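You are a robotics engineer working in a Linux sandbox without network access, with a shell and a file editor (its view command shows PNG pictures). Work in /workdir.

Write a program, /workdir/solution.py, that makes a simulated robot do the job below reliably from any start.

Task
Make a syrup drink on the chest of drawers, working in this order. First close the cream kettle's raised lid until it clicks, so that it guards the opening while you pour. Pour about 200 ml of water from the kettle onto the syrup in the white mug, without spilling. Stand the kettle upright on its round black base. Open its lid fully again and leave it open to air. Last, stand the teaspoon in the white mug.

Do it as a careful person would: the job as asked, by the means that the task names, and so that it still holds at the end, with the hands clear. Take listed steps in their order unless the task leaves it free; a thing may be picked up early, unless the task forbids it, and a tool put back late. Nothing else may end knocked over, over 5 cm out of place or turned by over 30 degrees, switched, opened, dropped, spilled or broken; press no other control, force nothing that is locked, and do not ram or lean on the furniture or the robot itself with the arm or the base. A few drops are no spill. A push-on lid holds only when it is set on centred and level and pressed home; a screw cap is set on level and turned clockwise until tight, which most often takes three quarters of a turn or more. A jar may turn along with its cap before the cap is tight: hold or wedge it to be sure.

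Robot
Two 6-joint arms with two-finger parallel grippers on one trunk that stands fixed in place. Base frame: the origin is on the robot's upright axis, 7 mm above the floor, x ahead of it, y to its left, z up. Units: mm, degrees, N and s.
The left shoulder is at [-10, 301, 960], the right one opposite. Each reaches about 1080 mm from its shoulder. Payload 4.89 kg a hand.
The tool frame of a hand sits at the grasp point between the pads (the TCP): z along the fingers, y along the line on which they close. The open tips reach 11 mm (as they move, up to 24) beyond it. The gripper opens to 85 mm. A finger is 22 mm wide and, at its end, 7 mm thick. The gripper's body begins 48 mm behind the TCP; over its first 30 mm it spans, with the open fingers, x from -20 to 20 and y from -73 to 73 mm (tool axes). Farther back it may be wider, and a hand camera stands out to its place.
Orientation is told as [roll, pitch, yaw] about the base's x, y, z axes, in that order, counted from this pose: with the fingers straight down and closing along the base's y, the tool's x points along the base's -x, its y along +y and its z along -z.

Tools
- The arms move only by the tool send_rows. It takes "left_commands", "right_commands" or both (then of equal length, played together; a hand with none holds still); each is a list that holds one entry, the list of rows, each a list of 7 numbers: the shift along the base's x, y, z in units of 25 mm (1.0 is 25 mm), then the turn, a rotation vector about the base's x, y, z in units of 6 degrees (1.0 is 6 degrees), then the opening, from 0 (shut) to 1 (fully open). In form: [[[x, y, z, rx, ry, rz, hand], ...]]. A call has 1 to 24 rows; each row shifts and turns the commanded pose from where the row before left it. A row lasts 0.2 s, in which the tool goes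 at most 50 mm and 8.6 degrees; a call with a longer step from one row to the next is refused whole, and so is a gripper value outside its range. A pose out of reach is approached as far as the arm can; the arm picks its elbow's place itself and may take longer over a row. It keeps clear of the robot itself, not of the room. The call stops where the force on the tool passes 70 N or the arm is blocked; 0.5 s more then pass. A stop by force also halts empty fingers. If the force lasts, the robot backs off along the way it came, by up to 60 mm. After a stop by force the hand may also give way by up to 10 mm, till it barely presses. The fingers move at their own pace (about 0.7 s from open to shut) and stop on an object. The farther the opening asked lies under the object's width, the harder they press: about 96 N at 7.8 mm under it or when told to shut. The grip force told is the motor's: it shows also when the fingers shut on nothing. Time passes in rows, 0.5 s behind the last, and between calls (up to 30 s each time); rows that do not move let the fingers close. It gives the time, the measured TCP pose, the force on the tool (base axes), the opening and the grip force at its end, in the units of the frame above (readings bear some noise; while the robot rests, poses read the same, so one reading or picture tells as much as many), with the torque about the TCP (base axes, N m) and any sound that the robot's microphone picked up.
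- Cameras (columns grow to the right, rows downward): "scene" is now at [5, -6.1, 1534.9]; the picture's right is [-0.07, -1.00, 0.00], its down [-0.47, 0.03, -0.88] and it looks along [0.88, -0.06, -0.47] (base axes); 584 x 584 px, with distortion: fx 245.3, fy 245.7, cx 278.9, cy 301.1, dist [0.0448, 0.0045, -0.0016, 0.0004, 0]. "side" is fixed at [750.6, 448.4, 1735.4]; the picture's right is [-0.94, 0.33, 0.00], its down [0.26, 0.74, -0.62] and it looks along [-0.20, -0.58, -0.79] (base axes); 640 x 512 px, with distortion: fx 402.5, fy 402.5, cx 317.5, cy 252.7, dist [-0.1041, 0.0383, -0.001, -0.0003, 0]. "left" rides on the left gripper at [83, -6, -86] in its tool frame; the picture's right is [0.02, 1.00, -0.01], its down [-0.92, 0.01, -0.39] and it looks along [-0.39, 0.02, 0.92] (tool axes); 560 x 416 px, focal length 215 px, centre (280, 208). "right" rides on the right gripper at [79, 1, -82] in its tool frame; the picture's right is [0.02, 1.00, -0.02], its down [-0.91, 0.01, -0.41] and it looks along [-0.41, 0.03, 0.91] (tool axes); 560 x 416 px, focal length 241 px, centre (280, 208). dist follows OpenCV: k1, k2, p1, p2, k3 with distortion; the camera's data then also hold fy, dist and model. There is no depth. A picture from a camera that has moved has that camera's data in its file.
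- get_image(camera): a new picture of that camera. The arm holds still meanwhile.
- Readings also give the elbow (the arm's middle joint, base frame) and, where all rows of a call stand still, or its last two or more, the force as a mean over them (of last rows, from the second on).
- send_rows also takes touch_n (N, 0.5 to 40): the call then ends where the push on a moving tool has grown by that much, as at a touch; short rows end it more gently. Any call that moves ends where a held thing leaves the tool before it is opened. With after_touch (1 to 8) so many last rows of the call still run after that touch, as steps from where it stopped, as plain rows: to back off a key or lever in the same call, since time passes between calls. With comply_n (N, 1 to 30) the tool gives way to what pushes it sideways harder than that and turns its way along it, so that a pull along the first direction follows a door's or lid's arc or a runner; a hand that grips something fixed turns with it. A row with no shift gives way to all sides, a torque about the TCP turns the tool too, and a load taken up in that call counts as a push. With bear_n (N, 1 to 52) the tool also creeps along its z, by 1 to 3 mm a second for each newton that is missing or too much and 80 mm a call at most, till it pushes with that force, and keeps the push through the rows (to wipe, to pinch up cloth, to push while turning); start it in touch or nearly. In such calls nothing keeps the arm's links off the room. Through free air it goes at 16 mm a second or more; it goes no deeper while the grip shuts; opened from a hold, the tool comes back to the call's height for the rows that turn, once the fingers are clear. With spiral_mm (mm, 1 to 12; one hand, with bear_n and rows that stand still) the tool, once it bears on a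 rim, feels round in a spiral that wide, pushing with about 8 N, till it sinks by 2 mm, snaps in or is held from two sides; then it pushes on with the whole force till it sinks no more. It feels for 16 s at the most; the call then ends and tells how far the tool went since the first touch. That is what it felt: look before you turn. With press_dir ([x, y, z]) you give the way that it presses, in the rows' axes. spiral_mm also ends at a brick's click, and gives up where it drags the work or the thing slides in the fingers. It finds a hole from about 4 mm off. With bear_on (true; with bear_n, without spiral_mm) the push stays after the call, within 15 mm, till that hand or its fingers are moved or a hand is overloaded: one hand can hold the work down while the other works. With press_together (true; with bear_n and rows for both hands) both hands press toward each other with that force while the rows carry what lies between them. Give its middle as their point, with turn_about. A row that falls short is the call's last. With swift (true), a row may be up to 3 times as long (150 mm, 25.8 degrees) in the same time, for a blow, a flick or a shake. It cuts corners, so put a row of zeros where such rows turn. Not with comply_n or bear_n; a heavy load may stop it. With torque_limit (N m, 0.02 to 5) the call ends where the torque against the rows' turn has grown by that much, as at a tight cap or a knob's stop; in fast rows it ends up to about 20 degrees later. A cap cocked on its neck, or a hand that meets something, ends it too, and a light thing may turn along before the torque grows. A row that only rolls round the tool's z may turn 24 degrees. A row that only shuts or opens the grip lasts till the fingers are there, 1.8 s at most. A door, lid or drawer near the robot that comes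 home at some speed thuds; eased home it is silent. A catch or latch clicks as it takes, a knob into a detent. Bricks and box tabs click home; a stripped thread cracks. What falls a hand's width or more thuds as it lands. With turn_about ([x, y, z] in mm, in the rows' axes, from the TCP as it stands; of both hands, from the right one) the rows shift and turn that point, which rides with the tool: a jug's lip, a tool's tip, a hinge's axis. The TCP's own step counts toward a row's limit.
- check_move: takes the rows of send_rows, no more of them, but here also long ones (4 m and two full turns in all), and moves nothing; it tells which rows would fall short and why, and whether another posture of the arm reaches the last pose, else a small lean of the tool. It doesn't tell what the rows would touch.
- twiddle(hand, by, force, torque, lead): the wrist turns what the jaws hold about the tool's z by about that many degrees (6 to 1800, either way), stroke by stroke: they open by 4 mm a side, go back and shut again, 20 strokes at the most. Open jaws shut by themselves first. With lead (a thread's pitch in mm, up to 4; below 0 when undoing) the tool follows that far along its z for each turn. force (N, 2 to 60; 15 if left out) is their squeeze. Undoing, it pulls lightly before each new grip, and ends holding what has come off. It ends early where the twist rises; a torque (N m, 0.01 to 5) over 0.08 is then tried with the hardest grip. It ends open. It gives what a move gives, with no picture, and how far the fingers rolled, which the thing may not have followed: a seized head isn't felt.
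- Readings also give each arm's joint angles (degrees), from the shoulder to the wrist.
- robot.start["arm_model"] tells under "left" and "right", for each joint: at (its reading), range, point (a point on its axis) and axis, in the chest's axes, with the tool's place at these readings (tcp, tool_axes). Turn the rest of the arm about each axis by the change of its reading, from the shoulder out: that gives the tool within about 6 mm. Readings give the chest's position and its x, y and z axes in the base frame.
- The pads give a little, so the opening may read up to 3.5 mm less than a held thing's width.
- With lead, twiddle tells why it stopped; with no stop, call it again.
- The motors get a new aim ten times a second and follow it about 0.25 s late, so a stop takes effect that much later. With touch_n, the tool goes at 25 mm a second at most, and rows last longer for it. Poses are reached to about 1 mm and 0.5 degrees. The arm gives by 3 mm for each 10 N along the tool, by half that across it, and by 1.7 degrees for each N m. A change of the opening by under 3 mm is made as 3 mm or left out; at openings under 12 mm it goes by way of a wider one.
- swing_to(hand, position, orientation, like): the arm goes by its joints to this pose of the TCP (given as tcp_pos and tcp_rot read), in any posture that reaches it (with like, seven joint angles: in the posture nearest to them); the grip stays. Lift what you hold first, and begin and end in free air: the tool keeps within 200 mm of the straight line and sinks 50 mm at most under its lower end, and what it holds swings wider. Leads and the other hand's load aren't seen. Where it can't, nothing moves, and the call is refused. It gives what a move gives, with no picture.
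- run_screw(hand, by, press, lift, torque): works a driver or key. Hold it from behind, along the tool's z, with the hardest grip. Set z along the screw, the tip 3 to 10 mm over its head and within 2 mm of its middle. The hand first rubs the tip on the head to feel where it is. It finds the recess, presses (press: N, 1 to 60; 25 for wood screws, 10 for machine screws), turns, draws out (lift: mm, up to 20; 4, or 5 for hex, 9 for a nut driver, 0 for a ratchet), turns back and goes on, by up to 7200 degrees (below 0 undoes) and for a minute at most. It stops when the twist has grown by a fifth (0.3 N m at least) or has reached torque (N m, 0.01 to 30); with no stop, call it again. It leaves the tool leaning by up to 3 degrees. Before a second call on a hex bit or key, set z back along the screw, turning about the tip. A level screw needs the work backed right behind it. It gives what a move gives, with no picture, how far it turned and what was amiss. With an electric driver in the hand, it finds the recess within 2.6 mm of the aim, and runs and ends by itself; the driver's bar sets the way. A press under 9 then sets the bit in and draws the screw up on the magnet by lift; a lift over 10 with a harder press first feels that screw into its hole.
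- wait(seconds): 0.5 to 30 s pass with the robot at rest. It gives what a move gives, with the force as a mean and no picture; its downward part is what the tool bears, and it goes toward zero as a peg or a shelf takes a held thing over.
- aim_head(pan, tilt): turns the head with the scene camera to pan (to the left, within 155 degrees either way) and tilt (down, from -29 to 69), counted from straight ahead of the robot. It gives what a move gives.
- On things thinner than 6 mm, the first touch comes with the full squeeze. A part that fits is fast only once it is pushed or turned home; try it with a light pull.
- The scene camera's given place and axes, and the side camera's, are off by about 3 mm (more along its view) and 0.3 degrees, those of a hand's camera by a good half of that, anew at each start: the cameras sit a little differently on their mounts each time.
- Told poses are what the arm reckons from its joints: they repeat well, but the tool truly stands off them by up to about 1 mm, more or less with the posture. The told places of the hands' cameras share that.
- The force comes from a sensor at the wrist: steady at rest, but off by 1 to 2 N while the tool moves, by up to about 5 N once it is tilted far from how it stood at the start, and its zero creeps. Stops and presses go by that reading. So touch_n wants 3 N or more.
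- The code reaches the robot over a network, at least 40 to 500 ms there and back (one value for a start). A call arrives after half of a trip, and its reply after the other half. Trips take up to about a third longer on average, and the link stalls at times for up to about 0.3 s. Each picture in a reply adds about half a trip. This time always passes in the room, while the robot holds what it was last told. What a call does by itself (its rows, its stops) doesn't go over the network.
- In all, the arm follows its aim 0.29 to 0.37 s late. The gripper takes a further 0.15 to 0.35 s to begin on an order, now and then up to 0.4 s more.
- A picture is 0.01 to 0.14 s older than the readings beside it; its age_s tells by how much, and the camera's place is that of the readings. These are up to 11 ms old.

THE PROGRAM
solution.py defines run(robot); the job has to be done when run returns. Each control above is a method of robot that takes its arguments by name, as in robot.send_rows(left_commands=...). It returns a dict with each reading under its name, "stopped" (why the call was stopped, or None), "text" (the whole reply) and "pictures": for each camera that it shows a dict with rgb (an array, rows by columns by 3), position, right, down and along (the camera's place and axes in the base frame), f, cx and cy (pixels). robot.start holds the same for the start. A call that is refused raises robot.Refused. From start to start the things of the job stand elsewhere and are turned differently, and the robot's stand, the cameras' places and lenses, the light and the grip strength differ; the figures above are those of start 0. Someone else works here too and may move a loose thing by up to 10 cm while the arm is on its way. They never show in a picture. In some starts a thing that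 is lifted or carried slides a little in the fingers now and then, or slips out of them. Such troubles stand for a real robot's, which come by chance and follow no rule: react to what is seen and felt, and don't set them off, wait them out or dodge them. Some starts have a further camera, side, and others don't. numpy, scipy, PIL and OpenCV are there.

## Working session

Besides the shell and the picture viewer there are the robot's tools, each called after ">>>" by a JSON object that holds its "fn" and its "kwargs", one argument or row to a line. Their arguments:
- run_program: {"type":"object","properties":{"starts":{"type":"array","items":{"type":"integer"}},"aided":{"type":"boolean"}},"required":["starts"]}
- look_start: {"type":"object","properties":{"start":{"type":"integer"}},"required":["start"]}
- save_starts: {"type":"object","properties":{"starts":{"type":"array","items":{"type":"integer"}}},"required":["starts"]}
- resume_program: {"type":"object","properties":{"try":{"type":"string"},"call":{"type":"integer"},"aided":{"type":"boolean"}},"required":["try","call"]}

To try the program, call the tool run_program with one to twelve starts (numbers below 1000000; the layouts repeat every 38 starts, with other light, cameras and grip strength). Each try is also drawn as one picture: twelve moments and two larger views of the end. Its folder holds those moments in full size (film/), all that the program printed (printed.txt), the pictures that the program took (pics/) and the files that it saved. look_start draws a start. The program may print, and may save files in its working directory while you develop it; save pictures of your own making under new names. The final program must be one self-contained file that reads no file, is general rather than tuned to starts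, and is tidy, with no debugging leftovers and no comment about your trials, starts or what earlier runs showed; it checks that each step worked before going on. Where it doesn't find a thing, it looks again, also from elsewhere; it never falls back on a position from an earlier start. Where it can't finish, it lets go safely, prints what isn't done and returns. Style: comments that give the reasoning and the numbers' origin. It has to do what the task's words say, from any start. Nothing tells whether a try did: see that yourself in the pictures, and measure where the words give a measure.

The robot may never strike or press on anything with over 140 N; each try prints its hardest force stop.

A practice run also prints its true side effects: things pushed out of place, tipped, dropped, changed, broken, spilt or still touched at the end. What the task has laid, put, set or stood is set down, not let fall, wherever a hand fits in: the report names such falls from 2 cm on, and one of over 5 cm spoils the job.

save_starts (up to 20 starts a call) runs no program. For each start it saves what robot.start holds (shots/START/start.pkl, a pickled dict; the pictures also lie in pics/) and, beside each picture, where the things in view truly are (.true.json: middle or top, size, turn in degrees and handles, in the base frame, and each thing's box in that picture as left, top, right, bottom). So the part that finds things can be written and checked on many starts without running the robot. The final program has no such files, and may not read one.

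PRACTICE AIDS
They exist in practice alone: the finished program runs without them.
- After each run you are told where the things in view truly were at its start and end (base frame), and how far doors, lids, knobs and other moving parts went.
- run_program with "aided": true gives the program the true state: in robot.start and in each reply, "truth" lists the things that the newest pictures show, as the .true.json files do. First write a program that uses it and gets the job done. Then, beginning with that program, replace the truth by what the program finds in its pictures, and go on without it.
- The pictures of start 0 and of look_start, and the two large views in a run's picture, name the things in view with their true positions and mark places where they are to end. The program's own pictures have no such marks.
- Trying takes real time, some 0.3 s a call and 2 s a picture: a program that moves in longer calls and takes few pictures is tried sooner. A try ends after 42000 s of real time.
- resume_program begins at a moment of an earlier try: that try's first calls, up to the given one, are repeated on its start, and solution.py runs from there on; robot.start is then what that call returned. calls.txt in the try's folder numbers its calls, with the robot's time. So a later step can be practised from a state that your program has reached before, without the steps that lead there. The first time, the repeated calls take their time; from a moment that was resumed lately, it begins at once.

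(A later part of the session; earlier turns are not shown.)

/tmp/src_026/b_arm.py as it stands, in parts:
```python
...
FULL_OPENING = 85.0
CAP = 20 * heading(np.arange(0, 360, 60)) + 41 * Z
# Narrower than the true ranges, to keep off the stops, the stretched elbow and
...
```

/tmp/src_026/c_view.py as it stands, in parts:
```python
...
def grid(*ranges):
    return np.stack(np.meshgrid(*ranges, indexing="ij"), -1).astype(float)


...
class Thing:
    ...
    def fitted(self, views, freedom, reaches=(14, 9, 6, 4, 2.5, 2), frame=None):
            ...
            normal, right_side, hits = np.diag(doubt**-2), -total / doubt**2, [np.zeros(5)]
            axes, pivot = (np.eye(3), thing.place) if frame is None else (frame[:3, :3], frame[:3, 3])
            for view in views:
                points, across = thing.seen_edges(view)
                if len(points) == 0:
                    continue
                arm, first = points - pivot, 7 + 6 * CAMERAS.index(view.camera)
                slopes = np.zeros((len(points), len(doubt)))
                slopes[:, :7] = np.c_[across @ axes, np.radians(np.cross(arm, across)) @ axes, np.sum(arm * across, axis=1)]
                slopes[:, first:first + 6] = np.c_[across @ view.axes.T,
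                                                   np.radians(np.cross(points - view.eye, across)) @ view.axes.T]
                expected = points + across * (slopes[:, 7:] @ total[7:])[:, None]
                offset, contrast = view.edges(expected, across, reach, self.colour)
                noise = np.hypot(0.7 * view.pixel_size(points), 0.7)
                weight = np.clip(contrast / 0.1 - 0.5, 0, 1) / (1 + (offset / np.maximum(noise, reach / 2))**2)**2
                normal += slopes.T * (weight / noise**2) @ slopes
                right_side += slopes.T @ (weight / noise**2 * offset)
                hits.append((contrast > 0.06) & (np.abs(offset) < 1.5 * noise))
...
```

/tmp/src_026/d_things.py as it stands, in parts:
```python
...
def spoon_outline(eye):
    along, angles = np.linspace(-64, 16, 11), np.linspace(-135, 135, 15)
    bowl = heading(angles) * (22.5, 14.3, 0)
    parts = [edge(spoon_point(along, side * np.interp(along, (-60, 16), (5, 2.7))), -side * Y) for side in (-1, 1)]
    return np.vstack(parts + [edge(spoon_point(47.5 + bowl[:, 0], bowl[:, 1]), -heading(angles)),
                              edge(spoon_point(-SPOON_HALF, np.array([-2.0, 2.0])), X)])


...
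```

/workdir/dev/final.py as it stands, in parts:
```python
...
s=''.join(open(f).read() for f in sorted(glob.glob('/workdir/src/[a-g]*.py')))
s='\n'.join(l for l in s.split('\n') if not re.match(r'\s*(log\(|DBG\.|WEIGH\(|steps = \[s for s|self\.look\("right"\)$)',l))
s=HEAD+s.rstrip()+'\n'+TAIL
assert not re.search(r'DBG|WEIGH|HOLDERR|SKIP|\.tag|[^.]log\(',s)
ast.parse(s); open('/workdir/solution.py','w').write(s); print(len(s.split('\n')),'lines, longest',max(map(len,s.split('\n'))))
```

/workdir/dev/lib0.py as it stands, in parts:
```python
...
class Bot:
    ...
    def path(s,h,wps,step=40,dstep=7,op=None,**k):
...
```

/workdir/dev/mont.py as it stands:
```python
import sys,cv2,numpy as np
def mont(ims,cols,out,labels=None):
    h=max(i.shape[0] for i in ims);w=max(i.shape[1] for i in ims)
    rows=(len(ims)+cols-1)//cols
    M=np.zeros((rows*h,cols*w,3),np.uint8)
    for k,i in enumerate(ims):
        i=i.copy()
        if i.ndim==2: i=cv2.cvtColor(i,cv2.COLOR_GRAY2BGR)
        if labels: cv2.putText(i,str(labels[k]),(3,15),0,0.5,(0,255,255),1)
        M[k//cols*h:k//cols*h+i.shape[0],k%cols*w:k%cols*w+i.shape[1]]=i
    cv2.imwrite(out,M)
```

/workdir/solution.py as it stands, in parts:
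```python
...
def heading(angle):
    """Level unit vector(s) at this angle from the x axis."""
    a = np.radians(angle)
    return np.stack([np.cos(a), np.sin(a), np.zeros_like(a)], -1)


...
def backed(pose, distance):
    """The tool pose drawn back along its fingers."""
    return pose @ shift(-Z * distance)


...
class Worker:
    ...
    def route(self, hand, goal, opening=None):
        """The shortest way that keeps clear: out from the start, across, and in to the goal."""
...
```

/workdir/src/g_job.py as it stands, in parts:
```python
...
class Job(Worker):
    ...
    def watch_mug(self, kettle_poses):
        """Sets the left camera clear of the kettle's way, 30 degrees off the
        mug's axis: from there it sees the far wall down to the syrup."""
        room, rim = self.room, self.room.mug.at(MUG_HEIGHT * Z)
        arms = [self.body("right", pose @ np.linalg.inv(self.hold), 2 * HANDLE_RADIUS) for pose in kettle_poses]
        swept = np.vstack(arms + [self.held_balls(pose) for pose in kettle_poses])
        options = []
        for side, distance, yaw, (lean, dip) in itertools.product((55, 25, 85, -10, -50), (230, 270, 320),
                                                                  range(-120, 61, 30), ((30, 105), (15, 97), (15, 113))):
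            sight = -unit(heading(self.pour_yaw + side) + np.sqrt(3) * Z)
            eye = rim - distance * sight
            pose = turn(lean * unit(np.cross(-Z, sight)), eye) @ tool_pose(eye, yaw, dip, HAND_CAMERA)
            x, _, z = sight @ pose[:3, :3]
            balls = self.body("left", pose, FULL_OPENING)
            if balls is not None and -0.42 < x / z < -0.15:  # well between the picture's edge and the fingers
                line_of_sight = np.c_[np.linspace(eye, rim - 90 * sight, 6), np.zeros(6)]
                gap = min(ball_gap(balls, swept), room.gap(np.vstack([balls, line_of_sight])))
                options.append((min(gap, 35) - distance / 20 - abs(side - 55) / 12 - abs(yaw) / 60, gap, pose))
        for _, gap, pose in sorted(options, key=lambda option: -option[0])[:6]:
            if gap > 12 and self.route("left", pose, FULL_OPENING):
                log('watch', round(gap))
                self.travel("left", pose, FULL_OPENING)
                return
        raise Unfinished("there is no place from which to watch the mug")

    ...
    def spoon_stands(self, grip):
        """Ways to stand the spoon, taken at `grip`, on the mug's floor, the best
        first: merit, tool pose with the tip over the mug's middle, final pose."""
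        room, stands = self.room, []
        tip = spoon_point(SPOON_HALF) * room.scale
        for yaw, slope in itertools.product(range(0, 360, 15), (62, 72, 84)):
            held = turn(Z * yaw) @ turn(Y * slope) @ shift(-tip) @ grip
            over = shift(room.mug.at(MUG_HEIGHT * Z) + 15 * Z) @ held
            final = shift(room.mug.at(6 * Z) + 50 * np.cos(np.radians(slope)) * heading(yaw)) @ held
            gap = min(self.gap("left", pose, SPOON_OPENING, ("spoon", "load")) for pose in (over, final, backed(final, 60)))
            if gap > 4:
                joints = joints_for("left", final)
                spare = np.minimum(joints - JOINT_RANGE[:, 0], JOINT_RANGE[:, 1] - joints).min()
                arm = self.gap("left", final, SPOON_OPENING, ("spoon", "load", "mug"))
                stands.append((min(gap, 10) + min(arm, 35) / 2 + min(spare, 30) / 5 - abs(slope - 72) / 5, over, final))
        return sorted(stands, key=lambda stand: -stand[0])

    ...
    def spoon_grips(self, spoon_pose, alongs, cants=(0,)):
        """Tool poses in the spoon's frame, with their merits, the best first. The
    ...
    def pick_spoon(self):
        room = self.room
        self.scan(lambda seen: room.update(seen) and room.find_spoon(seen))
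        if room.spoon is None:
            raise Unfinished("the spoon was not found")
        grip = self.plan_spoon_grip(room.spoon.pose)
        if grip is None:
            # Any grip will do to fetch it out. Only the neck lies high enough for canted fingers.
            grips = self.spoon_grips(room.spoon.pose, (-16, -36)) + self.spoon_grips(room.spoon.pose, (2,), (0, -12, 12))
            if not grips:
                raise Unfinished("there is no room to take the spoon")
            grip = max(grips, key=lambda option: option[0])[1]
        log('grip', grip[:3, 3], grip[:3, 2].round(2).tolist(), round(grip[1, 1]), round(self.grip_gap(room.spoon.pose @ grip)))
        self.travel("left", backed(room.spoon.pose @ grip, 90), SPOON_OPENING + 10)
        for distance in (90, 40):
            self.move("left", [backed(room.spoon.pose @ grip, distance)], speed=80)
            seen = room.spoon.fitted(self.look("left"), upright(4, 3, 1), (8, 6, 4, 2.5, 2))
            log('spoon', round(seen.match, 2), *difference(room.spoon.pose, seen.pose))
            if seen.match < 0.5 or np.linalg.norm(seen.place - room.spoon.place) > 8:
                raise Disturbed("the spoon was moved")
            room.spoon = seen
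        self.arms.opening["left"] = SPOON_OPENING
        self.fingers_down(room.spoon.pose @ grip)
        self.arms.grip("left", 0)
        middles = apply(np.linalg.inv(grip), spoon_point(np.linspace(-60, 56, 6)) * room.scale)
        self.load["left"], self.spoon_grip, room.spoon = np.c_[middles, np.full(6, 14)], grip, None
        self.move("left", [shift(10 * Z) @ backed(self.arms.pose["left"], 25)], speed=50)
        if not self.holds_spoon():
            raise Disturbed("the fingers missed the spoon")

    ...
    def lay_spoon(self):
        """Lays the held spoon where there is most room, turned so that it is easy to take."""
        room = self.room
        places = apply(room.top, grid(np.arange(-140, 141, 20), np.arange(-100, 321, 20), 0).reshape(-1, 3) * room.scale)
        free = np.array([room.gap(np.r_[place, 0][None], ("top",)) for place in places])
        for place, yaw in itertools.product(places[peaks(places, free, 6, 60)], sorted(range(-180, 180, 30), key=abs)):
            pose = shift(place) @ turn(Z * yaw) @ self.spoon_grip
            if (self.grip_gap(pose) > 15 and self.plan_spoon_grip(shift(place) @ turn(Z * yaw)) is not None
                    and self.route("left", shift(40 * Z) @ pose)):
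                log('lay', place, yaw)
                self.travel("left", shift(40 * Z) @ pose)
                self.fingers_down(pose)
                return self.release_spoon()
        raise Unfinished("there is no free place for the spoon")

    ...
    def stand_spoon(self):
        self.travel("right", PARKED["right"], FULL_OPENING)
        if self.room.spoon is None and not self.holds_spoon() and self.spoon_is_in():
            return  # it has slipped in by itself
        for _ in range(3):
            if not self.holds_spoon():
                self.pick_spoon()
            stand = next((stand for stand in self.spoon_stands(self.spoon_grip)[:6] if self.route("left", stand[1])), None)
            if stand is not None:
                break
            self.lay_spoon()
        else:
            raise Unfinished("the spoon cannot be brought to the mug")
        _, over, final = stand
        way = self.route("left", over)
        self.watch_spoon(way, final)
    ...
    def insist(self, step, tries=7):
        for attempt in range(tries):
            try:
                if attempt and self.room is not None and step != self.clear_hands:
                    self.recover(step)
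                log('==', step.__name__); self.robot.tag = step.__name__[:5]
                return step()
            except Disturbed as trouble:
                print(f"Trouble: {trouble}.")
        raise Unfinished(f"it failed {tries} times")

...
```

```bash
cd /workdir && sed -n 448,780p solution.py
```

```text
# ---------------------------------------------------------------------------
# The things' shapes at scale 1, measured in close pictures. All share one
# scale. Origins lie under the middle; x points to the kettle's spout, the mug's
# handle and the spoon's bowl.
# ---------------------------------------------------------------------------

TOP_SIZE = np.array([448.0, 798.0])  # of the chest of drawers
BASE_RADIUS, BASE_HEIGHT = 89.5, 23.0
FOOT_HEIGHT = 16.0  # of the kettle on its base, whose plug reaches into the foot
RIM_HEIGHT = 195.0
LIP = np.array([81.0, 0, RIM_HEIGHT])
HINGE = np.array([-62.0, 0, 199])
KNOB, KNOB_WIDTH = np.array([12.5, 0, 223]), 23.0  # with the lid shut
LID_RADIUS, LID_OPEN, LID_AJAR = 60.3, 82.0, 3.0  # ajar, it rests on its catch
HANDLE = np.array([(-72, 0, 178), (-84, 0, 180), (-96, 0, 180.5), (-108, 0, 177.5), (-117, 0, 168), (-121, 0, 156),
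                   (-122, 0, 140), (-123, 0, 124), (-124, 0, 108), (-125, 0, 92), (-126, 0, 76),
                   (-126, 0, 61), (-121, 0, 49), (-111, 0, 42.5), (-99, 0, 39), (-88, 0, 36.5)])
HANDLE_RADIUS, HANDLE_LEAN = 11.0, 3.4
MUG_RADIUS, MUG_BORE, MUG_HEIGHT = 39.3, 35.0, 95.0
SPOON_HALF = 70.0
ROUND = np.arange(0, 360, 10.0)


def body_radius(height):
    return np.interp(height, (22, RIM_HEIGHT), (79.2, 60.8))


def spout_bulge(angle):
    return 20 * np.exp(-(((angle + 180) % 360 - 180) / 17)**2)


def lid_turn(angle):
    return turn(-Y * angle, HINGE)


def kettle_outline(eye, shut=False):
    heights = np.linspace(25, 160, 12)
    body = np.c_[heights[:, None] * Z, body_radius(heights)]

    def on_body(height, angle, brighter, proud=0.0):
        points = ring(body_radius(height) + proud, height, angle)
        facing = np.sum((unit(points * (1, 1, 0)) + 0.11 * Z) * unit(eye - points), axis=1)
        return edge(points, brighter, facing > 0.2)

    handle = flanks(HANDLE, HANDLE_RADIUS, eye, light=False)
    rim = np.arange(-21, 22, 2.0) if shut else np.r_[-126:-30:12, -30:30:4, 30:130:12].astype(float)
    cover, above = np.arange(40, 321, 10.0), eye[2] > RIM_HEIGHT + 40
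    return np.vstack([
        flanks(body[:, :3], body[:, 3], eye, light=True),
        handle[~hidden(handle[:, :3], eye, body + (0, 0, 0, 2))],
        on_body(16.4, ROUND, Z),  # the black foot
        on_body(np.linspace(40, 135, 8), 87.6, -X, 0.9),  # the gauge's side and top
        on_body(144.6, np.linspace(78, 85, 3), Z, 0.9),
        edge(ring(55.8 + spout_bulge(rim), RIM_HEIGHT, rim), heading(rim), above),
        edge(ring(LID_RADIUS, HINGE[2], cover), heading(cover), above and shut)])


def kettle_balls(kettle, lid):
    """Balls that line the kettle's skin, with the lid at this angle."""
    height, angle = grid(np.linspace(7, RIM_HEIGHT - 6, 13), np.arange(0, 360, 15)).reshape(-1, 2).T
    body = ring(body_radius(height) - 7 + spout_bulge(angle) * np.clip((height - 150) / 39, 0, 1)**2, height, angle)
    cover = np.vstack([ring(50, 199, np.arange(45, 320, 30)), ring(25, 204, np.arange(0, 360, 60)), KNOB])
    switch = ring([88, 104, 118], 23, 120)
    parts = ((body, 8), (HANDLE, HANDLE_RADIUS), (apply(lid_turn(lid), cover), 11), (switch, 12))
    return np.vstack([np.c_[kettle.at(points), np.full(len(points), radius)] for points, radius in parts])


def base_outline(eye):
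    near = heading(ROUND) @ eye > BASE_RADIUS
    return np.vstack([edge(ring(BASE_RADIUS - 0.5, 0.0, ROUND), heading(ROUND), near),
                      edge(ring(BASE_RADIUS - 3, FOOT_HEIGHT - 1, ROUND), heading(ROUND), ~near)])


def mug_outline(eye):
    outwards = heading(ROUND)
    return np.vstack([flanks(np.linspace(12, 85, 7)[:, None] * Z, MUG_RADIUS, eye, light=True),
                      edge(ring(38.0, 4.5, ROUND), Z, outwards @ eye > 60),
                      edge(ring(39.8, MUG_HEIGHT, ROUND), -outwards, outwards @ eye < 25),
                      edge(ring(35.9, MUG_HEIGHT, ROUND), outwards, outwards @ eye > 25)])


def spoon_point(along, across=0.0):
    """A point of the lying spoon; its handle rises from the top to the neck."""
    height = np.interp(along, (-70, 14, 28, 70), (2, 13, 11, 8))
    return np.stack(np.broadcast_arrays(along, across, height), -1)


def spoon_outline(eye):
    along, angles = np.linspace(-64, 16, 11), np.linspace(-135, 135, 15)
    bowl = heading(angles) * (22.5, 14.3, 0)
    parts = [edge(spoon_point(along, side * np.interp(along, (-60, 16), (5, 2.7))), -side * Y) for side in (-1, 1)]
    return np.vstack(parts + [edge(spoon_point(47.5 + bowl[:, 0], bowl[:, 1]), -heading(angles)),
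                              edge(spoon_point(-SPOON_HALF, np.array([-2.0, 2.0])), X)])


# ---------------------------------------------------------------------------
# Finding things. Each search gives None where nothing fits well enough.
# ---------------------------------------------------------------------------

def upright(place, yaw=0.0, height=0.0, scale=0.0):
    """Freedom of a fit for a thing that stands level."""
    return place, place, height, 0, 0, yaw, scale


def best_match(things, least):
    best = max(things, key=lambda thing: thing.match, default=None)
    return best if best is not None and best.match >= least else None


def search_kettle(views):
    """A light body between a black base and a dark top, anywhere within reach."""
    places = np.array([grid(np.arange(480, 1020, 14), np.arange(-550, 550, 14), height).reshape(-1, 3)
                       for height in range(700, 940, 15)])
    body = np.vstack([ring(body_radius(height), height, (-55, -20, 20, 55)) for height in (30, 80, 130, 175)])
    dark = (ring(83, -2, np.linspace(-60, 60, 6)), ring(35, RIM_HEIGHT, np.arange(0, 360, 60)))

    def score(view, level):
        light = np.sort(view.pattern(view.light, level, body), axis=1)[:, 2:10].mean(axis=1)  # skips the gauge
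        step = light - np.maximum(*(view.pattern(view.light, level, spots).mean(axis=1) for spots in dark))
        return np.where(view.sees(level + 100 * Z), step, 0)

    def fit(place, yaw):
        kettle = Thing(kettle_outline, shift(place) @ turn(Z * yaw), 1.0)
        return kettle.fitted(views, upright(20, 10, 20, 0.02), (20, 14, 9, 6, 4))

    scores = np.array([sum(score(view, level) for view in views) for level in places])
    leaders = [places[i, np.argmax(scores[i])] for i in np.argsort(-scores.max(axis=1))[:8]]
    turned = best_match([fit(place, yaw) for place in leaders[:2] for yaw in range(0, 360, 15)], 0)
    return best_match([fit(place, turned.yaw) for place in leaders], 0.6)


def straight_edges(views, origin, yaw, distances, span):
    """How well a straight edge across the direction `yaw` shows at each distance."""
    out = heading(yaw)
    points = origin + grid(distances, span) @ [out, np.cross(Z, out)]
    total, count = 0, 10
    for view in views:
        reach, seen = 1.2 * view.pixel_size(points)[..., None] * out, view.sees(points)
        step = view.sample(view.tone, points + reach) - view.sample(view.tone, points - reach)
        total += np.sum(np.tanh(2 * np.linalg.norm(step, axis=2)) * seen, axis=1)
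        count += seen.sum(axis=1)
    return total / count


def search_top(views, kettle):
    """Pose of the middle of the chest's top: two pairs of edges round the kettle."""
    def pair(origin, yaw, size, span):
        distances = np.arange(-size + 80, -80, 2)
        near, far = (straight_edges(views, origin, yaw, distances + more, span) for more in (0, size))
        score = near + ndimage.maximum_filter(far, 7)
        return score.max(), yaw, distances[np.argmax(score)] + size / 2

    depth, width = TOP_SIZE * kettle.scale
    middle = kettle.at(-FOOT_HEIGHT * Z)
    _, yaw, ahead = max(pair(middle, yaw, depth, np.arange(-200, 500, 25)) for yaw in np.arange(-25, 25, 0.5))
    middle += ahead * heading(yaw)
    middle += pair(middle, yaw + 90, width, np.arange(-200, 200, 15))[2] * heading(yaw + 90)
    return shift(middle) @ turn(Z * yaw)


def search_wall(views, top):
    """Distance from the top's middle to the wall on its right, by the edge of the 80 mm skirting."""
    distances = np.arange(TOP_SIZE[1] / 2 + 100, 1000, 3)
    score = straight_edges(views, np.r_[top[:2, 3], 80], bearing(top[:3, 0]) - 90, distances, np.arange(-900, -350, 25))
    return distances[np.argmax(score)]


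def agreed(views, places, height, score):
    """Mean of score(view) over the views that see this height over each place.
    The half vote added makes one view count for less than several."""
    seen = np.array([view.sees(places + height * Z) for view in views])
    return np.sum(seen * np.array([score(view) for view in views]), axis=0) / (seen.sum(axis=0) + 0.5)


def peaks(places, score, count, apart):
    """Indices of the best places that lie apart."""
    score, found = score.copy(), []
    for _ in range(count):
        found.append(np.argmax(score))
        score[np.linalg.norm(places - places[found[-1]], axis=1) < apart] = -np.inf
    return found


def search_coloured(views, wood, places, colour, radius, low, high):
    """Place of an upright round thing that has, between two heights, more of this colour than the wood."""
    def border(radius, inset):
        sides = [ring(radius, height, (90, 270)) for height in np.linspace(low, high, 4)]
        return np.vstack(sides + [ring(radius, low + inset, (-40, 0, 40)), ring(radius, high - inset, (140, 180, 220))])

    def score(view):
        image = view.channel(colour)
        image = np.clip(image - np.median(view.sample(image, wood)) - 0.5, 0, 1)
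        inside, beside = (view.pattern(image, places, spots).mean(axis=1)
                          for spots in (border(0.8 * radius, 3), border(1.2 * radius + 2, -3)))
        return inside - beside

    scores = agreed(views, places, (low + high) / 2, score)
    return places[np.argmax(scores)] if scores.max() > 0.15 else None


def search_tumbler(views, table, scale):
    """Of the clear glass only the rim shows, as a thin dark ring. `table` is a
    2 mm grid of places; the views may disagree by one step of it."""
    places = table.reshape(-1, 3)

    def score(view):
        inner, rim, outer = (view.pattern(view.light, places, ring(radius, 91.5, ROUND[::2]) * scale)
                             for radius in (35, 38.5, 42))
        darkness = np.clip(np.minimum(inner, outer) - rim, -0.03, 0.05).mean(axis=1)
        return ndimage.maximum_filter(darkness.reshape(table.shape[:2]), 3).ravel()

    scores = agreed(views, places, 91.5 * scale, score)
    return places[np.argmax(scores)] if scores.max() > 0.012 else None


def search_mug(views, places, scale):
    """A white ring and wall that are lighter than what lies beside them."""
    inside = np.vstack([ring(37, MUG_HEIGHT, ROUND[::4]), ring(37, 20, (-50, 0, 50)), ring(37, 60, (-50, 0, 50))])
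    beside = np.vstack([ring(52, MUG_HEIGHT, (100, 140, 180, 220, 260)), ring(52, 0, (-80, -40, 0, 40, 80))])

    def score(view):
        light, dark = (np.sort(view.pattern(view.light, places, spots * scale), axis=1) for spots in (inside, beside))
        return light[:, :10].mean(axis=1) - dark[:, 2:9].mean(axis=1)

    leaders = places[peaks(places, agreed(views, places, MUG_HEIGHT * scale, score), 3, 20)]
    mug = best_match([Thing(mug_outline, shift(place), scale).fitted(views, upright(10, height=1), (9, 6, 4, 2.5, 2))
                      for place in leaders], 0.6)
    if mug is None:
        return None
    yaws = np.arange(0, 360, 4.0)
    handle = mug.at(ring((52, 62, 70, 70, 60), (79, 74, 60, 44, 28), yaws[:, None]))
    lightness = 0
    for view in views:
        clear = view.sees(handle) & ~hidden(handle, view.eye, post_balls(mug.place, 41 * scale, MUG_HEIGHT * scale))
        values = view.sample(view.light, handle)
        lightness += np.sum(clear * (values - np.percentile(values, 30)), axis=1)
    mug.pose = mug.pose @ turn(Z * yaws[np.argmax(lightness)])
    return mug


def post_balls(place, radius, height):
    heights = np.linspace(0.3 * radius, height - 0.3 * radius, int(2 * height / radius) + 1)
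    return np.c_[place + heights[:, None] * Z, np.full(len(heights), radius)]


def search_spoon(views, places, scale):
    """A steel-grey bowl on the wood, and a handle that leads off it."""
    def score(view):
        image = view.channel(STEEL)
        around = np.sort(view.pattern(image, places, ring(30, 0, ROUND[::3])), axis=1)
        return view.pattern(image, places, ring(7, 8, ROUND[::6])).mean(axis=1) - around[:, 6:11].mean(axis=1)

    yaws, spoons = np.arange(0, 360, 2.0), []
    for bowl in places[peaks(places, agreed(views, places, 8, score), 6, 8)]:
        poses = [shift(bowl) @ turn(Z * yaw) @ shift(-47.5 * scale * X) for yaw in yaws]
        lines = [np.array([apply(pose, spoon_point(np.linspace(-62, 18, 12), across) * scale) for pose in poses])
                 for across in (0, -11, 11)]
        ridge = 0
        for view in views:
            middle, left, right = (view.sample(view.channel(STEEL), line) for line in lines)
            ridge += np.sum(view.sees(lines[0]) * np.clip(middle - np.maximum(left, right), 0, 0.3), axis=1)
        spoon = Thing(spoon_outline, poses[np.argmax(ridge)], scale, STEEL)
        spoons.append(spoon.fitted(views, upright(8, 6, 1), (8, 6, 4, 2.5, 2)))
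    return best_match(spoons, 0.6)


def search_base(views, base):
    """The base's round edge, within the 100 mm that it may have been moved."""
    def fit(offset):
        return base.moved(shift(offset) @ base.pose).fitted(views, upright(15))

    same = fit((0, 0, 0))
    if same.match > 0.65:
        return same
    offsets = grid(np.arange(-108, 109, 24), np.arange(-108, 109, 24), 0).reshape(-1, 3)
    return best_match([fit(offset) for offset in offsets], 0.65)


def lid_angle(view, kettle):
    """The raised lid's angle, by its black knob against the wall, or 0 if it is down."""
    angles = np.arange(45, 92, 0.5)
    knob = KNOB + np.array([(-7, 0, 2), (0, 0, 4), (7, 0, 2), (-7, 0, -2), (7, 0, -2)])
    beside = KNOB + np.array([(-7, 0, 10), (0, 0, 9), (7, 0, 10), (-17, 0, 4), (17, 0, 4)])
    dark, light = (view.sample(view.light, kettle.at([apply(lid_turn(angle), points) for angle in angles]))
                   for points in (knob, beside))
    score = ndimage.uniform_filter1d(light.min(axis=1) - dark.max(axis=1), 5)
    return angles[np.argmax(score)] + 2.5 if score.max() > 0.15 else 0.0


def liquid_level(view, mug):
    """Height (at scale 1) of the drink's edge on the mug's far wall, or None.
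    The syrup takes the blue out of the light, even when it is thinned."""
    heights = np.arange(-4, 90, 0.25)
    height, angle = np.moveaxis(grid(heights, np.arange(-70, 71, 4)), -1, 0)
    wall = mug.place + ring(MUG_BORE, height, bearing(mug.place - view.eye) + angle) * mug.scale
    reach = 2.5 * view.pixel_size(mug.place) * Z
    rim = mug.at(MUG_HEIGHT * Z)
    sight = view.eye - (wall - reach)
    entry = view.eye - sight * (view.eye[2] - rim[2]) / sight[..., 2:]
    seen = view.sees(wall) & (np.linalg.norm(entry - rim, axis=2) < (MUG_BORE - 3) * mug.scale)
    rows = seen.sum(axis=1) > 6
    if rows.sum() < len(rows) / 2:
        return None
    heights, wall, share = heights[rows], wall[rows], seen[rows] / seen[rows].sum(axis=1, keepdims=True)
    # Colour tells the drink from shadows, but it sets in only some mm under the edge.
    tint = np.sum(share * view.sample(view.channel(SYRUP), wall), axis=1)
    tint -= np.percentile(tint, 4)
    white = heights[(tint < 0.12) & (heights > heights[np.argmax(tint - heights / 500)])]
    if tint[heights < 70].max() < 0.17 or len(white) == 0:
        return None
    # The edge's middle is taken from the plain values; logarithms would shift it to the dark side.
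    blue = np.exp(view.tone[..., 2])
    rise = np.sum(share * (view.sample(blue, wall + reach) - view.sample(blue, wall - reach)), axis=1)
    rise *= np.exp(-((heights - white[0] - 1) / 7)**4)
    weight = np.maximum(rise - 0.7 * rise.max(), 0)
    return float(weight @ heights / weight.sum()) if rise.max() > 0 else None


def spoon_in_mug(view, mug, level):
    """Whether the spoon's handle, some 20 degrees wide, shows as a grey spoke across the yellow drink."""
    angle, radius = np.moveaxis(grid(np.arange(0, 360, 3), np.arange(15, 30, 2)), -1, 0)
    tint = view.sample(view.channel(SYRUP), mug.at(ring(radius, level, angle)))
    tint = ndimage.uniform_filter1d(tint, 3, axis=0, mode="wrap")
    spoke = np.minimum(np.roll(tint, 8, axis=0), np.roll(tint, -8, axis=0)) - tint
    return np.median(spoke.max(axis=0)) > 0.3


# ---------------------------------------------------------------------------
# The workplace as it was last seen, and the room that is left in it.
# ---------------------------------------------------------------------------
```

```bash
cd /workdir && cat > /tmp/lint.py <<'E'
import ast,re,builtins,symtable
src=open('/workdir/solution.py').read(); t=ast.parse(src)
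names=[n.id for n in ast.walk(t) if isinstance(n,ast.Name) and isinstance(n.ctx,ast.Load)]+[n.attr for n in ast.walk(t) if isinstance(n,ast.Attribute) and isinstance(n.ctx,ast.Load)]
for n in ast.walk(t):
    if isinstance(n,(ast.FunctionDef,ast.ClassDef)) and n.name not in names and n.name not in('run','__init__'): print('unused def',n.name)
    if isinstance(n,ast.Attribute) and isinstance(n.ctx,ast.Store) and n.attr not in names: print('unused attr',n.attr)
for n in t.body:
    if isinstance(n,ast.Assign):
        for x in ast.walk(n.targets[0]):
            if isinstance(x,ast.Name) and x.id not in names: print('unused const',x.id)
for f in ast.walk(t):
    if isinstance(f,ast.FunctionDef):
        st={n.id for n in ast.walk(f) if isinstance(n,ast.Name) and isinstance(n.ctx,ast.Store)}|{a.arg for a in f.args.args}
        ld={n.id for n in ast.walk(f) if isinstance(n,ast.Name) and isinstance(n.ctx,ast.Load)}
        u=st-ld-{'_','self'}
        if u: print(f.name,'unused',u)
g={}; exec(src,g)
def walk(s):
    for x in s.get_symbols():
        if x.is_global() and x.get_name() not in g and not hasattr(builtins,x.get_name()): print('undefined',x.get_name(),s.get_name())
    for c in s.get_children(): walk(c)
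walk(symtable.symtable(src,'s','exec'))
for i,l in enumerate(src.split('\n'),1):
    if len(l)>120: print(i,len(l),l.strip()[:70])
    if re.search(r'(?i)trial|start \d|earlier|debug|open\(|truth',l): print('?',i,l)
E
python3 /tmp/lint.py
```

```text
spoon_outline unused {'eye'}
432 124 slopes[:, :7] = np.c_[across @ axes, np.radians(np.cross(arm, across))
1412 121 range(-120, 61, 30), ((30, 105), (15, 97), (15, 113))):
1526 124 gap = min(self.gap("left", pose, SPOON_OPENING, ("spoon", "load")) for
1576 121 grips = self.spoon_grips(room.spoon.pose, (-16, -36)) + self.spoon_gri
1609 121 places = apply(room.top, grid(np.arange(-140, 141, 20), np.arange(-100
1647 123 stand = next((stand for stand in self.spoon_stands(self.spoon_grip)[:6
```

```bash
cd /workdir && python3 - <<'E'
def edit(f,pairs):
    s=open(f).read()
    for a,b in pairs:
        assert s.count(a)==1,(a,s.count(a)); s=s.replace(a,b)
    open(f,'w').write(s)
edit('src/c_view.py',[('''np.radians(np.cross(arm, across)) @ axes, np.sum(arm * across, axis=1)]''','''np.radians(np.cross(arm, across)) @ axes,
                                      np.sum(arm * across, axis=1)]''')])
edit('src/d_things.py',[("def spoon_outline(eye):","def spoon_outline(_eye):")])
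edit('src/g_job.py',[
('''        for side, distance, yaw, (lean, dip) in itertools.product((55, 25, 85, -10, -50), (230, 270, 320),
                                                                  range(-120, 61, 30), ((30, 105), (15, 97), (15, 113))):''',
'''        for side, distance, yaw, (lean, dip) in itertools.product(
                (55, 25, 85, -10, -50), (230, 270, 320), range(-120, 61, 30), ((30, 105), (15, 97), (15, 113))):'''),
('''("spoon", "load")) for pose in (over, final, backed(final, 60)))''','''("spoon", "load"))
                      for pose in (over, final, backed(final, 60)))'''),
('''            grips = self.spoon_grips(room.spoon.pose, (-16, -36)) + self.spoon_grips(room.spoon.pose, (2,), (0, -12, 12))''',
'''            grips = self.spoon_grips(room.spoon.pose, (-16, -36))
            grips += self.spoon_grips(room.spoon.pose, (2,), (0, -12, 12))'''),
('''grid(np.arange(-140, 141, 20), np.arange(-100, 321, 20), 0)''','''grid(range(-140, 141, 20), range(-100, 321, 20), 0)'''),
('''            stand = next((stand for stand in self.spoon_stands(self.spoon_grip)[:6] if self.route("left", stand[1])), None)''',
'''            stands = self.spoon_stands(self.spoon_grip)[:6]
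            stand = next((stand for stand in stands if self.route("left", stand[1])), None)'''),
('''log('==', step.__name__); self.robot.tag''','''log('==', step.__name__); self.robot.tag'''),
])
edit('src/b_arm.py',[("CAP = 20 * heading(np.arange(0, 360, 60)) + 41 * Z","CAP = 20 * heading(np.arange(0, 360, 60)) + 41 * Z  # a ring of balls that fills the end of a wrist housing")])
E
python3 dev/final.py && python3 /tmp/lint.py; cp solution.py /tmp/final_1.py; tail -32 solution.py
```

```text
1743 lines, longest 120
spoon_outline unused {'_eye'}
            self.lay_spoon()

    def clear_hands(self):
        self.let_go()
        for hand in reversed(HANDS):
            self.travel(hand, PARKED[hand], FULL_OPENING)

    def insist(self, step, tries=7):
        for attempt in range(tries):
            try:
                if attempt and self.room is not None and step != self.clear_hands:
                    self.recover(step)
                return step()
            except Disturbed as trouble:
                print(f"Trouble: {trouble}.")
        raise Unfinished(f"it failed {tries} times")

    def work(self):
        steps = [(self.survey, "find the things"), (self.close_lid, "close the lid"), (self.pour, "pour the water"),
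                 (self.seat_kettle, "stand the kettle on its base"), (self.open_lid, "open the lid"),
                 (self.stand_spoon, "stand the spoon in the mug")]
        for remaining in (steps, [(self.clear_hands, "take the hands clear")]):
            try:
                while remaining:
                    self.insist(remaining[0][0])
                    remaining.pop(0)
            except (Unfinished, self.robot.Refused) as trouble:
                print(f"Not done: {', '.join(name for _, name in remaining)} ({trouble}).")


def run(robot):
    Job(robot).work()
```

>>> {"fn": "run_program", "kwargs": {
  "starts": [285,287,288,289,290,291,292,293,294,295,296,297]
}}

```text
start 285: the program ran to its end; ended at 308 s after 228 calls; force stops 0; side effects: none; picture: runs/031_start285/film.png
truly, at the start (base frame, mm): kettle lid middle [796.0, -147.0, 1100.0], turned to 82.0 degrees (shut 0.0, open 82.0); kettle middle [793.0, -125.0, 939.0], turned -83.0 degrees; mug middle [793.0, 162.0, 871.0], turned 117.0 degrees; kettle base middle [789.0, -93.0, 835.0], turned -83.0 degrees; teaspoon middle [777.0, 308.0, 830.0], turned 6.0 degrees
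truly, at the end (base frame, mm): kettle lid middle [797.0, -145.0, 1100.0], turned to 81.9 degrees (shut 0.0, open 82.0); kettle middle [793.0, -124.0, 939.0], turned -81.0 degrees; mug middle [793.0, 162.0, 871.0], turned 117.0 degrees; kettle base middle [789.0, -93.0, 835.0], turned -83.0 degrees; teaspoon middle [809.0, 141.0, 889.0], turned 129.0 degrees
truly, parts that move: kettle lid turns from 0 (shut) to 82 (open) degrees: 82 at the start, -0 to 82 on the way, 81.9 at the end; kettle switch turns from 0 (shut) to 14 (open) degrees: 0 at the start, 0 to 0 on the way, 0 at the end; top chest drawer slides from 0 (shut) to 349 (open) mm: 0 at the start, 0 to 0 on the way, 0 at the end; second chest drawer slides from 0 (shut) to 349 (open) mm: 0 at the start, 0 to 0 on the way, 0 at the end
Poured 198 ml.

start 287: the program ran to its end; ended at 315 s after 221 calls; force stops 0; side effects: none; picture: runs/031_start287/film.png
truly, at the start (base frame, mm): kettle lid middle [742.0, -221.0, 1063.0], turned to 82.0 degrees (shut 0.0, open 82.0); kettle middle [741.0, -199.0, 905.0], turned -89.0 degrees; mug middle [627.0, 45.0, 839.0], turned -66.0 degrees; kettle base middle [740.0, -168.0, 803.0], turned -89.0 degrees; teaspoon middle [784.0, 344.0, 798.0], turned -78.0 degrees
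truly, at the end (base frame, mm): kettle lid middle [743.0, -219.0, 1063.0], turned to 82.0 degrees (shut 0.0, open 82.0); kettle middle [742.0, -197.0, 905.0], turned -88.0 degrees; mug middle [627.0, 46.0, 839.0], turned -66.0 degrees; kettle base middle [740.0, -168.0, 803.0], turned -89.0 degrees; teaspoon middle [629.0, 61.0, 856.0], turned 155.0 degrees
truly, parts that move: kettle lid turns from 0 (shut) to 82 (open) degrees: 82 at the start, -0 to 82 on the way, 82 at the end; kettle switch turns from 0 (shut) to 14 (open) degrees: 0 at the start, 0 to 0 on the way, 0 at the end; top chest drawer slides from 0 (shut) to 343 (open) mm: 0 at the start, 0 to 0 on the way, 0 at the end; second chest drawer slides from 0 (shut) to 343 (open) mm: 0 at the start, 0 to 0 on the way, 0 at the end
Poured 195 ml.

start 288: the program ran to its end; ended at 308 s after 202 calls; force stops 0; side effects: none; picture: runs/031_start288/film.png
truly, at the start (base frame, mm): kettle lid middle [796.0, -228.0, 1089.0], turned to 82.0 degrees (shut 0.0, open 82.0); kettle middle [795.0, -206.0, 927.0], turned -88.0 degrees; mug middle [828.0, 62.0, 860.0], turned -88.0 degrees; kettle base middle [794.0, -174.0, 823.0], turned -88.0 degrees; teaspoon middle [807.0, 358.0, 818.0], turned -56.0 degrees
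truly, at the end (base frame, mm): kettle lid middle [796.0, -229.0, 1089.0], turned to 82.0 degrees (shut 0.0, open 82.0); kettle middle [795.0, -206.0, 928.0], turned -88.0 degrees; mug middle [828.0, 62.0, 860.0], turned -88.0 degrees; kettle base middle [793.0, -174.0, 823.0], turned -88.0 degrees; teaspoon middle [835.0, 83.0, 877.0], turned -151.0 degrees
truly, parts that move: kettle lid turns from 0 (shut) to 82 (open) degrees: 82 at the start, -0 to 82 on the way, 82 at the end; kettle switch turns from 0 (shut) to 14 (open) degrees: 0 at the start, 0 to 0 on the way, 0 at the end; top chest drawer slides from 0 (shut) to 350 (open) mm: 0 at the start, 0 to 0 on the way, 0 at the end
Poured 206 ml.

start 289: the program ran to its end; ended at 292 s after 213 calls; force stops 0; side effects: none; picture: runs/031_start289/film.png
truly, at the start (base frame, mm): kettle lid middle [750.0, -261.0, 1049.0], turned to 82.0 degrees (shut 0.0, open 82.0); kettle middle [750.0, -240.0, 893.0], turned -91.0 degrees; mug middle [672.0, -3.0, 828.0], turned 15.0 degrees; kettle base middle [750.0, -209.0, 793.0], turned -91.0 degrees; teaspoon middle [699.0, 314.0, 789.0], turned 8.0 degrees
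truly, at the end (base frame, mm): kettle lid middle [749.0, -261.0, 1049.0], turned to 81.9 degrees (shut 0.0, open 82.0); kettle middle [749.0, -239.0, 893.0], turned -92.0 degrees; mug middle [672.0, -3.0, 828.0], turned 15.0 degrees; kettle base middle [750.0, -209.0, 793.0], turned -91.0 degrees; teaspoon middle [664.0, -6.0, 845.0], turned -164.0 degrees
truly, parts that move: kettle lid turns from 0 (shut) to 82 (open) degrees: 82 at the start, -0 to 82 on the way, 81.9 at the end; kettle switch turns from 0 (shut) to 14 (open) degrees: 0 at the start, 0 to 0 on the way, 0 at the end; top chest drawer slides from 0 (shut) to 336 (open) mm: 0 at the start, 0 to 0 on the way, 0 at the end; second chest drawer slides from 0 (shut) to 336 (open) mm: 0 at the start, 0 to 0 on the way, 0 at the end
Poured 205 ml.
Trouble: the spoon was moved.

start 290: the program ran to its end; ended at 353 s after 214 calls; force stops 0; side effects: none; picture: runs/031_start290/film.png
truly, at the start (base frame, mm): kettle lid middle [769.0, -315.0, 1099.0], turned to 82.0 degrees (shut 0.0, open 82.0); kettle middle [769.0, -293.0, 937.0], turned -92.0 degrees; mug middle [742.0, -110.0, 869.0], turned -29.0 degrees; kettle base middle [770.0, -260.0, 832.0], turned -92.0 degrees; teaspoon middle [808.0, 206.0, 828.0], turned -48.0 degrees
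truly, at the end (base frame, mm): kettle lid middle [770.0, -317.0, 1099.0], turned to 81.9 degrees (shut 0.0, open 82.0); kettle middle [770.0, -294.0, 937.0], turned -89.0 degrees; mug middle [742.0, -110.0, 869.0], turned -29.0 degrees; kettle base middle [770.0, -261.0, 832.0], turned -92.0 degrees; teaspoon middle [723.0, -109.0, 886.0], turned 60.0 degrees
truly, parts that move: kettle lid turns from 0 (shut) to 82 (open) degrees: 82 at the start, -0 to 82 on the way, 81.9 at the end; kettle switch turns from 0 (shut) to 14 (open) degrees: 0 at the start, 0 to 0 on the way, 0 at the end; top chest drawer slides from 0 (shut) to 350 (open) mm: 0 at the start, 0 to 0 on the way, 0 at the end; second chest drawer slides from 0 (shut) to 350 (open) mm: 0 at the start, 0 to 0 on the way, 0 at the end
Poured 207 ml.

start 291: the program ran to its end; ended at 356 s after 215 calls; force stops 0; side effects: none; picture: runs/031_start291/film.png
truly, at the start (base frame, mm): kettle lid middle [739.0, -237.0, 1063.0], turned to 82.0 degrees (shut 0.0, open 82.0); kettle middle [737.0, -215.0, 904.0], turned -87.0 degrees; mug middle [598.0, 7.0, 838.0], turned 24.0 degrees; kettle base middle [735.0, -183.0, 802.0], turned -87.0 degrees; teaspoon middle [654.0, 354.0, 797.0], turned 166.0 degrees; tumbler middle [601.0, 203.0, 836.0], turned -69.0 degrees
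truly, at the end (base frame, mm): kettle lid middle [740.0, -237.0, 1063.0], turned to 82.0 degrees (shut 0.0, open 82.0); kettle middle [738.0, -215.0, 904.0], turned -86.0 degrees; mug middle [598.0, 7.0, 838.0], turned 24.0 degrees; kettle base middle [735.0, -183.0, 802.0], turned -87.0 degrees; teaspoon middle [590.0, -6.0, 856.0], turned 131.0 degrees
truly, parts that move: kettle lid turns from 0 (shut) to 82 (open) degrees: 82 at the start, -0 to 82 on the way, 82 at the end; kettle switch turns from 0 (shut) to 14 (open) degrees: 0 at the start, 0 to 0 on the way, 0 at the end; top chest drawer slides from 0 (shut) to 343 (open) mm: 0 at the start, 0 to 0 on the way, 0 at the end; second chest drawer slides from 0 (shut) to 343 (open) mm: 0 at the start, 0 to 0 on the way, 0 at the end
Poured 193 ml.
Trouble: the spoon was moved.

start 292: the program ran to its end; ended at 385 s after 212 calls; force stops 0; side effects: none; picture: runs/031_start292/film.png
truly, at the start (base frame, mm): kettle lid middle [777.0, -307.0, 1107.0], turned to 82.0 degrees (shut 0.0, open 82.0); kettle middle [779.0, -284.0, 944.0], turned -97.0 degrees; mug middle [800.0, -76.0, 875.0], turned -96.0 degrees; kettle base middle [783.0, -252.0, 838.0], turned -97.0 degrees; teaspoon middle [729.0, 269.0, 834.0], turned 90.0 degrees
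truly, at the end (base frame, mm): kettle lid middle [779.0, -312.0, 1107.0], turned to 82.0 degrees (shut 0.0, open 82.0); kettle middle [780.0, -290.0, 944.0], turned -94.0 degrees; mug middle [800.0, -76.0, 875.0], turned -96.0 degrees; kettle base middle [783.0, -252.0, 838.0], turned -97.0 degrees; teaspoon middle [804.0, -66.0, 893.0], turned 107.0 degrees
truly, parts that move: kettle lid turns from 0 (shut) to 82 (open) degrees: 82 at the start, -0 to 82 on the way, 82 at the end; kettle switch turns from 0 (shut) to 14 (open) degrees: 0 at the start, 0 to 0 on the way, 0 at the end; top chest drawer slides from 0 (shut) to 353 (open) mm: 0 at the start, 0 to 0 on the way, 0 at the end; second chest drawer slides from 0 (shut) to 353 (open) mm: 0 at the start, 0 to 0 on the way, 0 at the end
Poured 200 ml.
Trouble: the spoon was moved.

start 293: the program ran to its end; ended at 379 s after 255 calls; force stops 0; side effects: none; picture: runs/031_start293/film.png
truly, at the start (base frame, mm): kettle lid middle [737.0, -281.0, 1056.0], turned to 82.0 degrees (shut 0.0, open 82.0); kettle middle [736.0, -260.0, 900.0], turned -90.0 degrees; mug middle [735.0, -44.0, 835.0], turned 68.0 degrees; kettle base middle [736.0, -229.0, 799.0], turned -90.0 degrees; teaspoon middle [854.0, 170.0, 795.0], turned -167.0 degrees
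truly, at the end (base frame, mm): kettle lid middle [737.0, -283.0, 1056.0], turned to 82.0 degrees (shut 0.0, open 82.0); kettle middle [736.0, -261.0, 900.0], turned -89.0 degrees; mug middle [735.0, -44.0, 835.0], turned 68.0 degrees; kettle base middle [736.0, -229.0, 799.0], turned -90.0 degrees; teaspoon middle [854.0, 170.0, 795.0], turned -167.0 degrees
truly, parts that move: kettle lid turns from 0 (shut) to 82 (open) degrees: 82 at the start, -0 to 82 on the way, 82 at the end; kettle switch turns from 0 (shut) to 14 (open) degrees: 0 at the start, 0 to 0 on the way, 0 at the end; top chest drawer slides from 0 (shut) to 337 (open) mm: 0 at the start, 0 to 0 on the way, 0 at the end
Poured 195 ml.
Trouble: the spoon was moved.
Trouble: the spoon was moved.
Trouble: the spoon was moved.
Trouble: the spoon was moved.
Trouble: the spoon was moved.
Trouble: the spoon was moved.
Trouble: the spoon was moved.
Not done: stand the spoon in the mug (it failed 7 times).

start 294: the program ran to its end; ended at 330 s after 211 calls; force stops 0; side effects: none; picture: runs/031_start294/film.png
truly, at the start (base frame, mm): kettle lid middle [755.0, -201.0, 1090.0], turned to 82.0 degrees (shut 0.0, open 82.0); kettle middle [754.0, -179.0, 929.0], turned -89.0 degrees; mug middle [713.0, 60.0, 861.0], turned -56.0 degrees; kettle base middle [754.0, -147.0, 824.0], turned -89.0 degrees; teaspoon middle [765.0, 376.0, 820.0], turned 94.0 degrees
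truly, at the end (base frame, mm): kettle lid middle [755.0, -201.0, 1090.0], turned to 81.9 degrees (shut 0.0, open 82.0); kettle middle [754.0, -178.0, 929.0], turned -89.0 degrees; mug middle [713.0, 60.0, 861.0], turned -56.0 degrees; kettle base middle [754.0, -147.0, 824.0], turned -89.0 degrees; teaspoon middle [712.0, 74.0, 878.0], turned 164.0 degrees
truly, parts that move: kettle lid turns from 0 (shut) to 82 (open) degrees: 82 at the start, -0 to 82 on the way, 81.9 at the end; kettle switch turns from 0 (shut) to 14 (open) degrees: 0 at the start, 0 to 0 on the way, 0 at the end; top chest drawer slides from 0 (shut) to 350 (open) mm: 0 at the start, 0 to 0 on the way, 0 at the end; second chest drawer slides from 0 (shut) to 350 (open) mm: 0 at the start, 0 to 0 on the way, 0 at the end
Poured 194 ml.

start 295: the program ran to its end; ended at 345 s after 255 calls; force stops 0; side effects: none; picture: runs/031_start295/film.png
truly, at the start (base frame, mm): kettle lid middle [726.0, -305.0, 1063.0], turned to 82.0 degrees (shut 0.0, open 82.0); kettle middle [727.0, -283.0, 904.0], turned -95.0 degrees; mug middle [629.0, -50.0, 838.0], turned -173.0 degrees; kettle base middle [730.0, -252.0, 802.0], turned -95.0 degrees; teaspoon middle [774.0, 220.0, 798.0], turned 22.0 degrees
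truly, at the end (base frame, mm): kettle lid middle [726.0, -302.0, 1063.0], turned to 82.0 degrees (shut 0.0, open 82.0); kettle middle [728.0, -281.0, 904.0], turned -95.0 degrees; mug middle [629.0, -50.0, 838.0], turned -173.0 degrees; kettle base middle [730.0, -252.0, 802.0], turned -95.0 degrees; teaspoon middle [642.0, -55.0, 855.0], turned 60.0 degrees
truly, parts that move: kettle lid turns from 0 (shut) to 82 (open) degrees: 82 at the start, -0 to 82 on the way, 82 at the end; kettle switch turns from 0 (shut) to 14 (open) degrees: 0 at the start, 0 to 0 on the way, 0 at the end; top chest drawer slides from 0 (shut) to 343 (open) mm: 0 at the start, 0 to 0 on the way, 0 at the end; second chest drawer slides from 0 (shut) to 343 (open) mm: 0 at the start, 0 to 0 on the way, 0 at the end
Poured 192 ml.

start 296: the program ran to its end; ended at 295 s after 213 calls; force stops 0; side effects: none; picture: runs/031_start296/film.png
truly, at the start (base frame, mm): kettle lid middle [707.0, -293.0, 1076.0], turned to 82.0 degrees (shut 0.0, open 82.0); kettle middle [708.0, -271.0, 918.0], turned -94.0 degrees; mug middle [597.0, -43.0, 851.0], turned -7.0 degrees; kettle base middle [710.0, -240.0, 815.0], turned -94.0 degrees; teaspoon middle [592.0, 245.0, 811.0], turned 90.0 degrees; kettle switch middle [610.0, -288.0, 842.0], turned to 0.0 degrees (shut 0.0, open 14.0)
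truly, at the end (base frame, mm): kettle lid middle [705.0, -291.0, 1076.0], turned to 81.9 degrees (shut 0.0, open 82.0); kettle middle [706.0, -269.0, 918.0], turned -93.0 degrees; mug middle [597.0, -43.0, 851.0], turned -7.0 degrees; kettle base middle [710.0, -240.0, 815.0], turned -94.0 degrees; teaspoon middle [588.0, -43.0, 869.0], turned 157.0 degrees
truly, parts that move: kettle lid turns from 0 (shut) to 82 (open) degrees: 82 at the start, -0 to 82 on the way, 81.9 at the end; kettle switch turns from 0 (shut) to 14 (open) degrees: 0 at the start, 0 to 0 on the way, 0 at the end; top chest drawer slides from 0 (shut) to 343 (open) mm: 0 at the start, 0 to 0 on the way, 0 at the end; second chest drawer slides from 0 (shut) to 343 (open) mm: 0 at the start, 0 to 0 on the way, 0 at the end
Poured 193 ml.

start 297: the program ran to its end; ended at 268 s after 215 calls; force stops 0; side effects: none; picture: runs/031_start297/film.png
truly, at the start (base frame, mm): kettle lid middle [810.0, -168.0, 1066.0], turned to 82.0 degrees (shut 0.0, open 82.0); kettle middle [807.0, -147.0, 908.0], turned -85.0 degrees; mug middle [781.0, 67.0, 842.0], turned -172.0 degrees; kettle base middle [804.0, -115.0, 806.0], turned -85.0 degrees; teaspoon middle [669.0, 341.0, 801.0], turned 23.0 degrees
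truly, at the end (base frame, mm): kettle lid middle [808.0, -170.0, 1066.0], turned to 82.0 degrees (shut 0.0, open 82.0); kettle middle [805.0, -148.0, 908.0], turned -84.0 degrees; mug middle [781.0, 67.0, 842.0], turned -172.0 degrees; kettle base middle [804.0, -115.0, 806.0], turned -85.0 degrees; teaspoon middle [809.0, 71.0, 859.0], turned -166.0 degrees
truly, parts that move: kettle lid turns from 0 (shut) to 82 (open) degrees: 82 at the start, -0 to 82 on the way, 82 at the end; kettle switch turns from 0 (shut) to 14 (open) degrees: 0 at the start, 0 to 0 on the way, 0 at the end; top chest drawer slides from 0 (shut) to 343 (open) mm: 0 at the start, 0 to 0 on the way, 0 at the end; second chest drawer slides from 0 (shut) to 343 (open) mm: 0 at the start, 0 to 0 on the way, 0 at the end
Poured 195 ml.
```

```bash
cd /workdir; ls runs/031_start293/pics/*.png | tail -12 | xargs -n1 basename | tr '\n' ' '; tail -22 runs/031_start293/calls.txt | tr '\n' '|'; python3 - <<'E'
import cv2,glob,sys,numpy as np
sys.path.insert(0,'dev')
from mont import mont
fs=sorted(glob.glob('runs/031_start293/pics/*_left.png'))[-6:]
mont([(255*(cv2.imread(f)/255.)**.7).astype('uint8') for f in fs],3,'/tmp/a.png',[f[-12:] for f in fs])
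E
```

```text
247_left.png 249_left.png 254_left.png 258_left.png 260_left.png 265_left.png 269_left.png 272_left.png 276_left.png 281_left.png 283_left.png 288_left.png 234 325.5 s send_rows|235 329.2 s send_rows|236 329.3 s get_image|237 331.5 s send_rows|238 331.6 s get_image|239 339.6 s send_rows|240 344.0 s send_rows|241 345.0 s send_rows|242 345.0 s get_image|243 346.1 s send_rows|244 350.2 s send_rows|245 354.0 s send_rows|246 354.1 s get_image|247 356.3 s send_rows|248 356.4 s get_image|249 364.2 s send_rows|250 368.6 s send_rows|251 369.5 s send_rows|252 369.6 s get_image|253 370.7 s send_rows|254 374.9 s send_rows|255 378.7 s send_rows|
```

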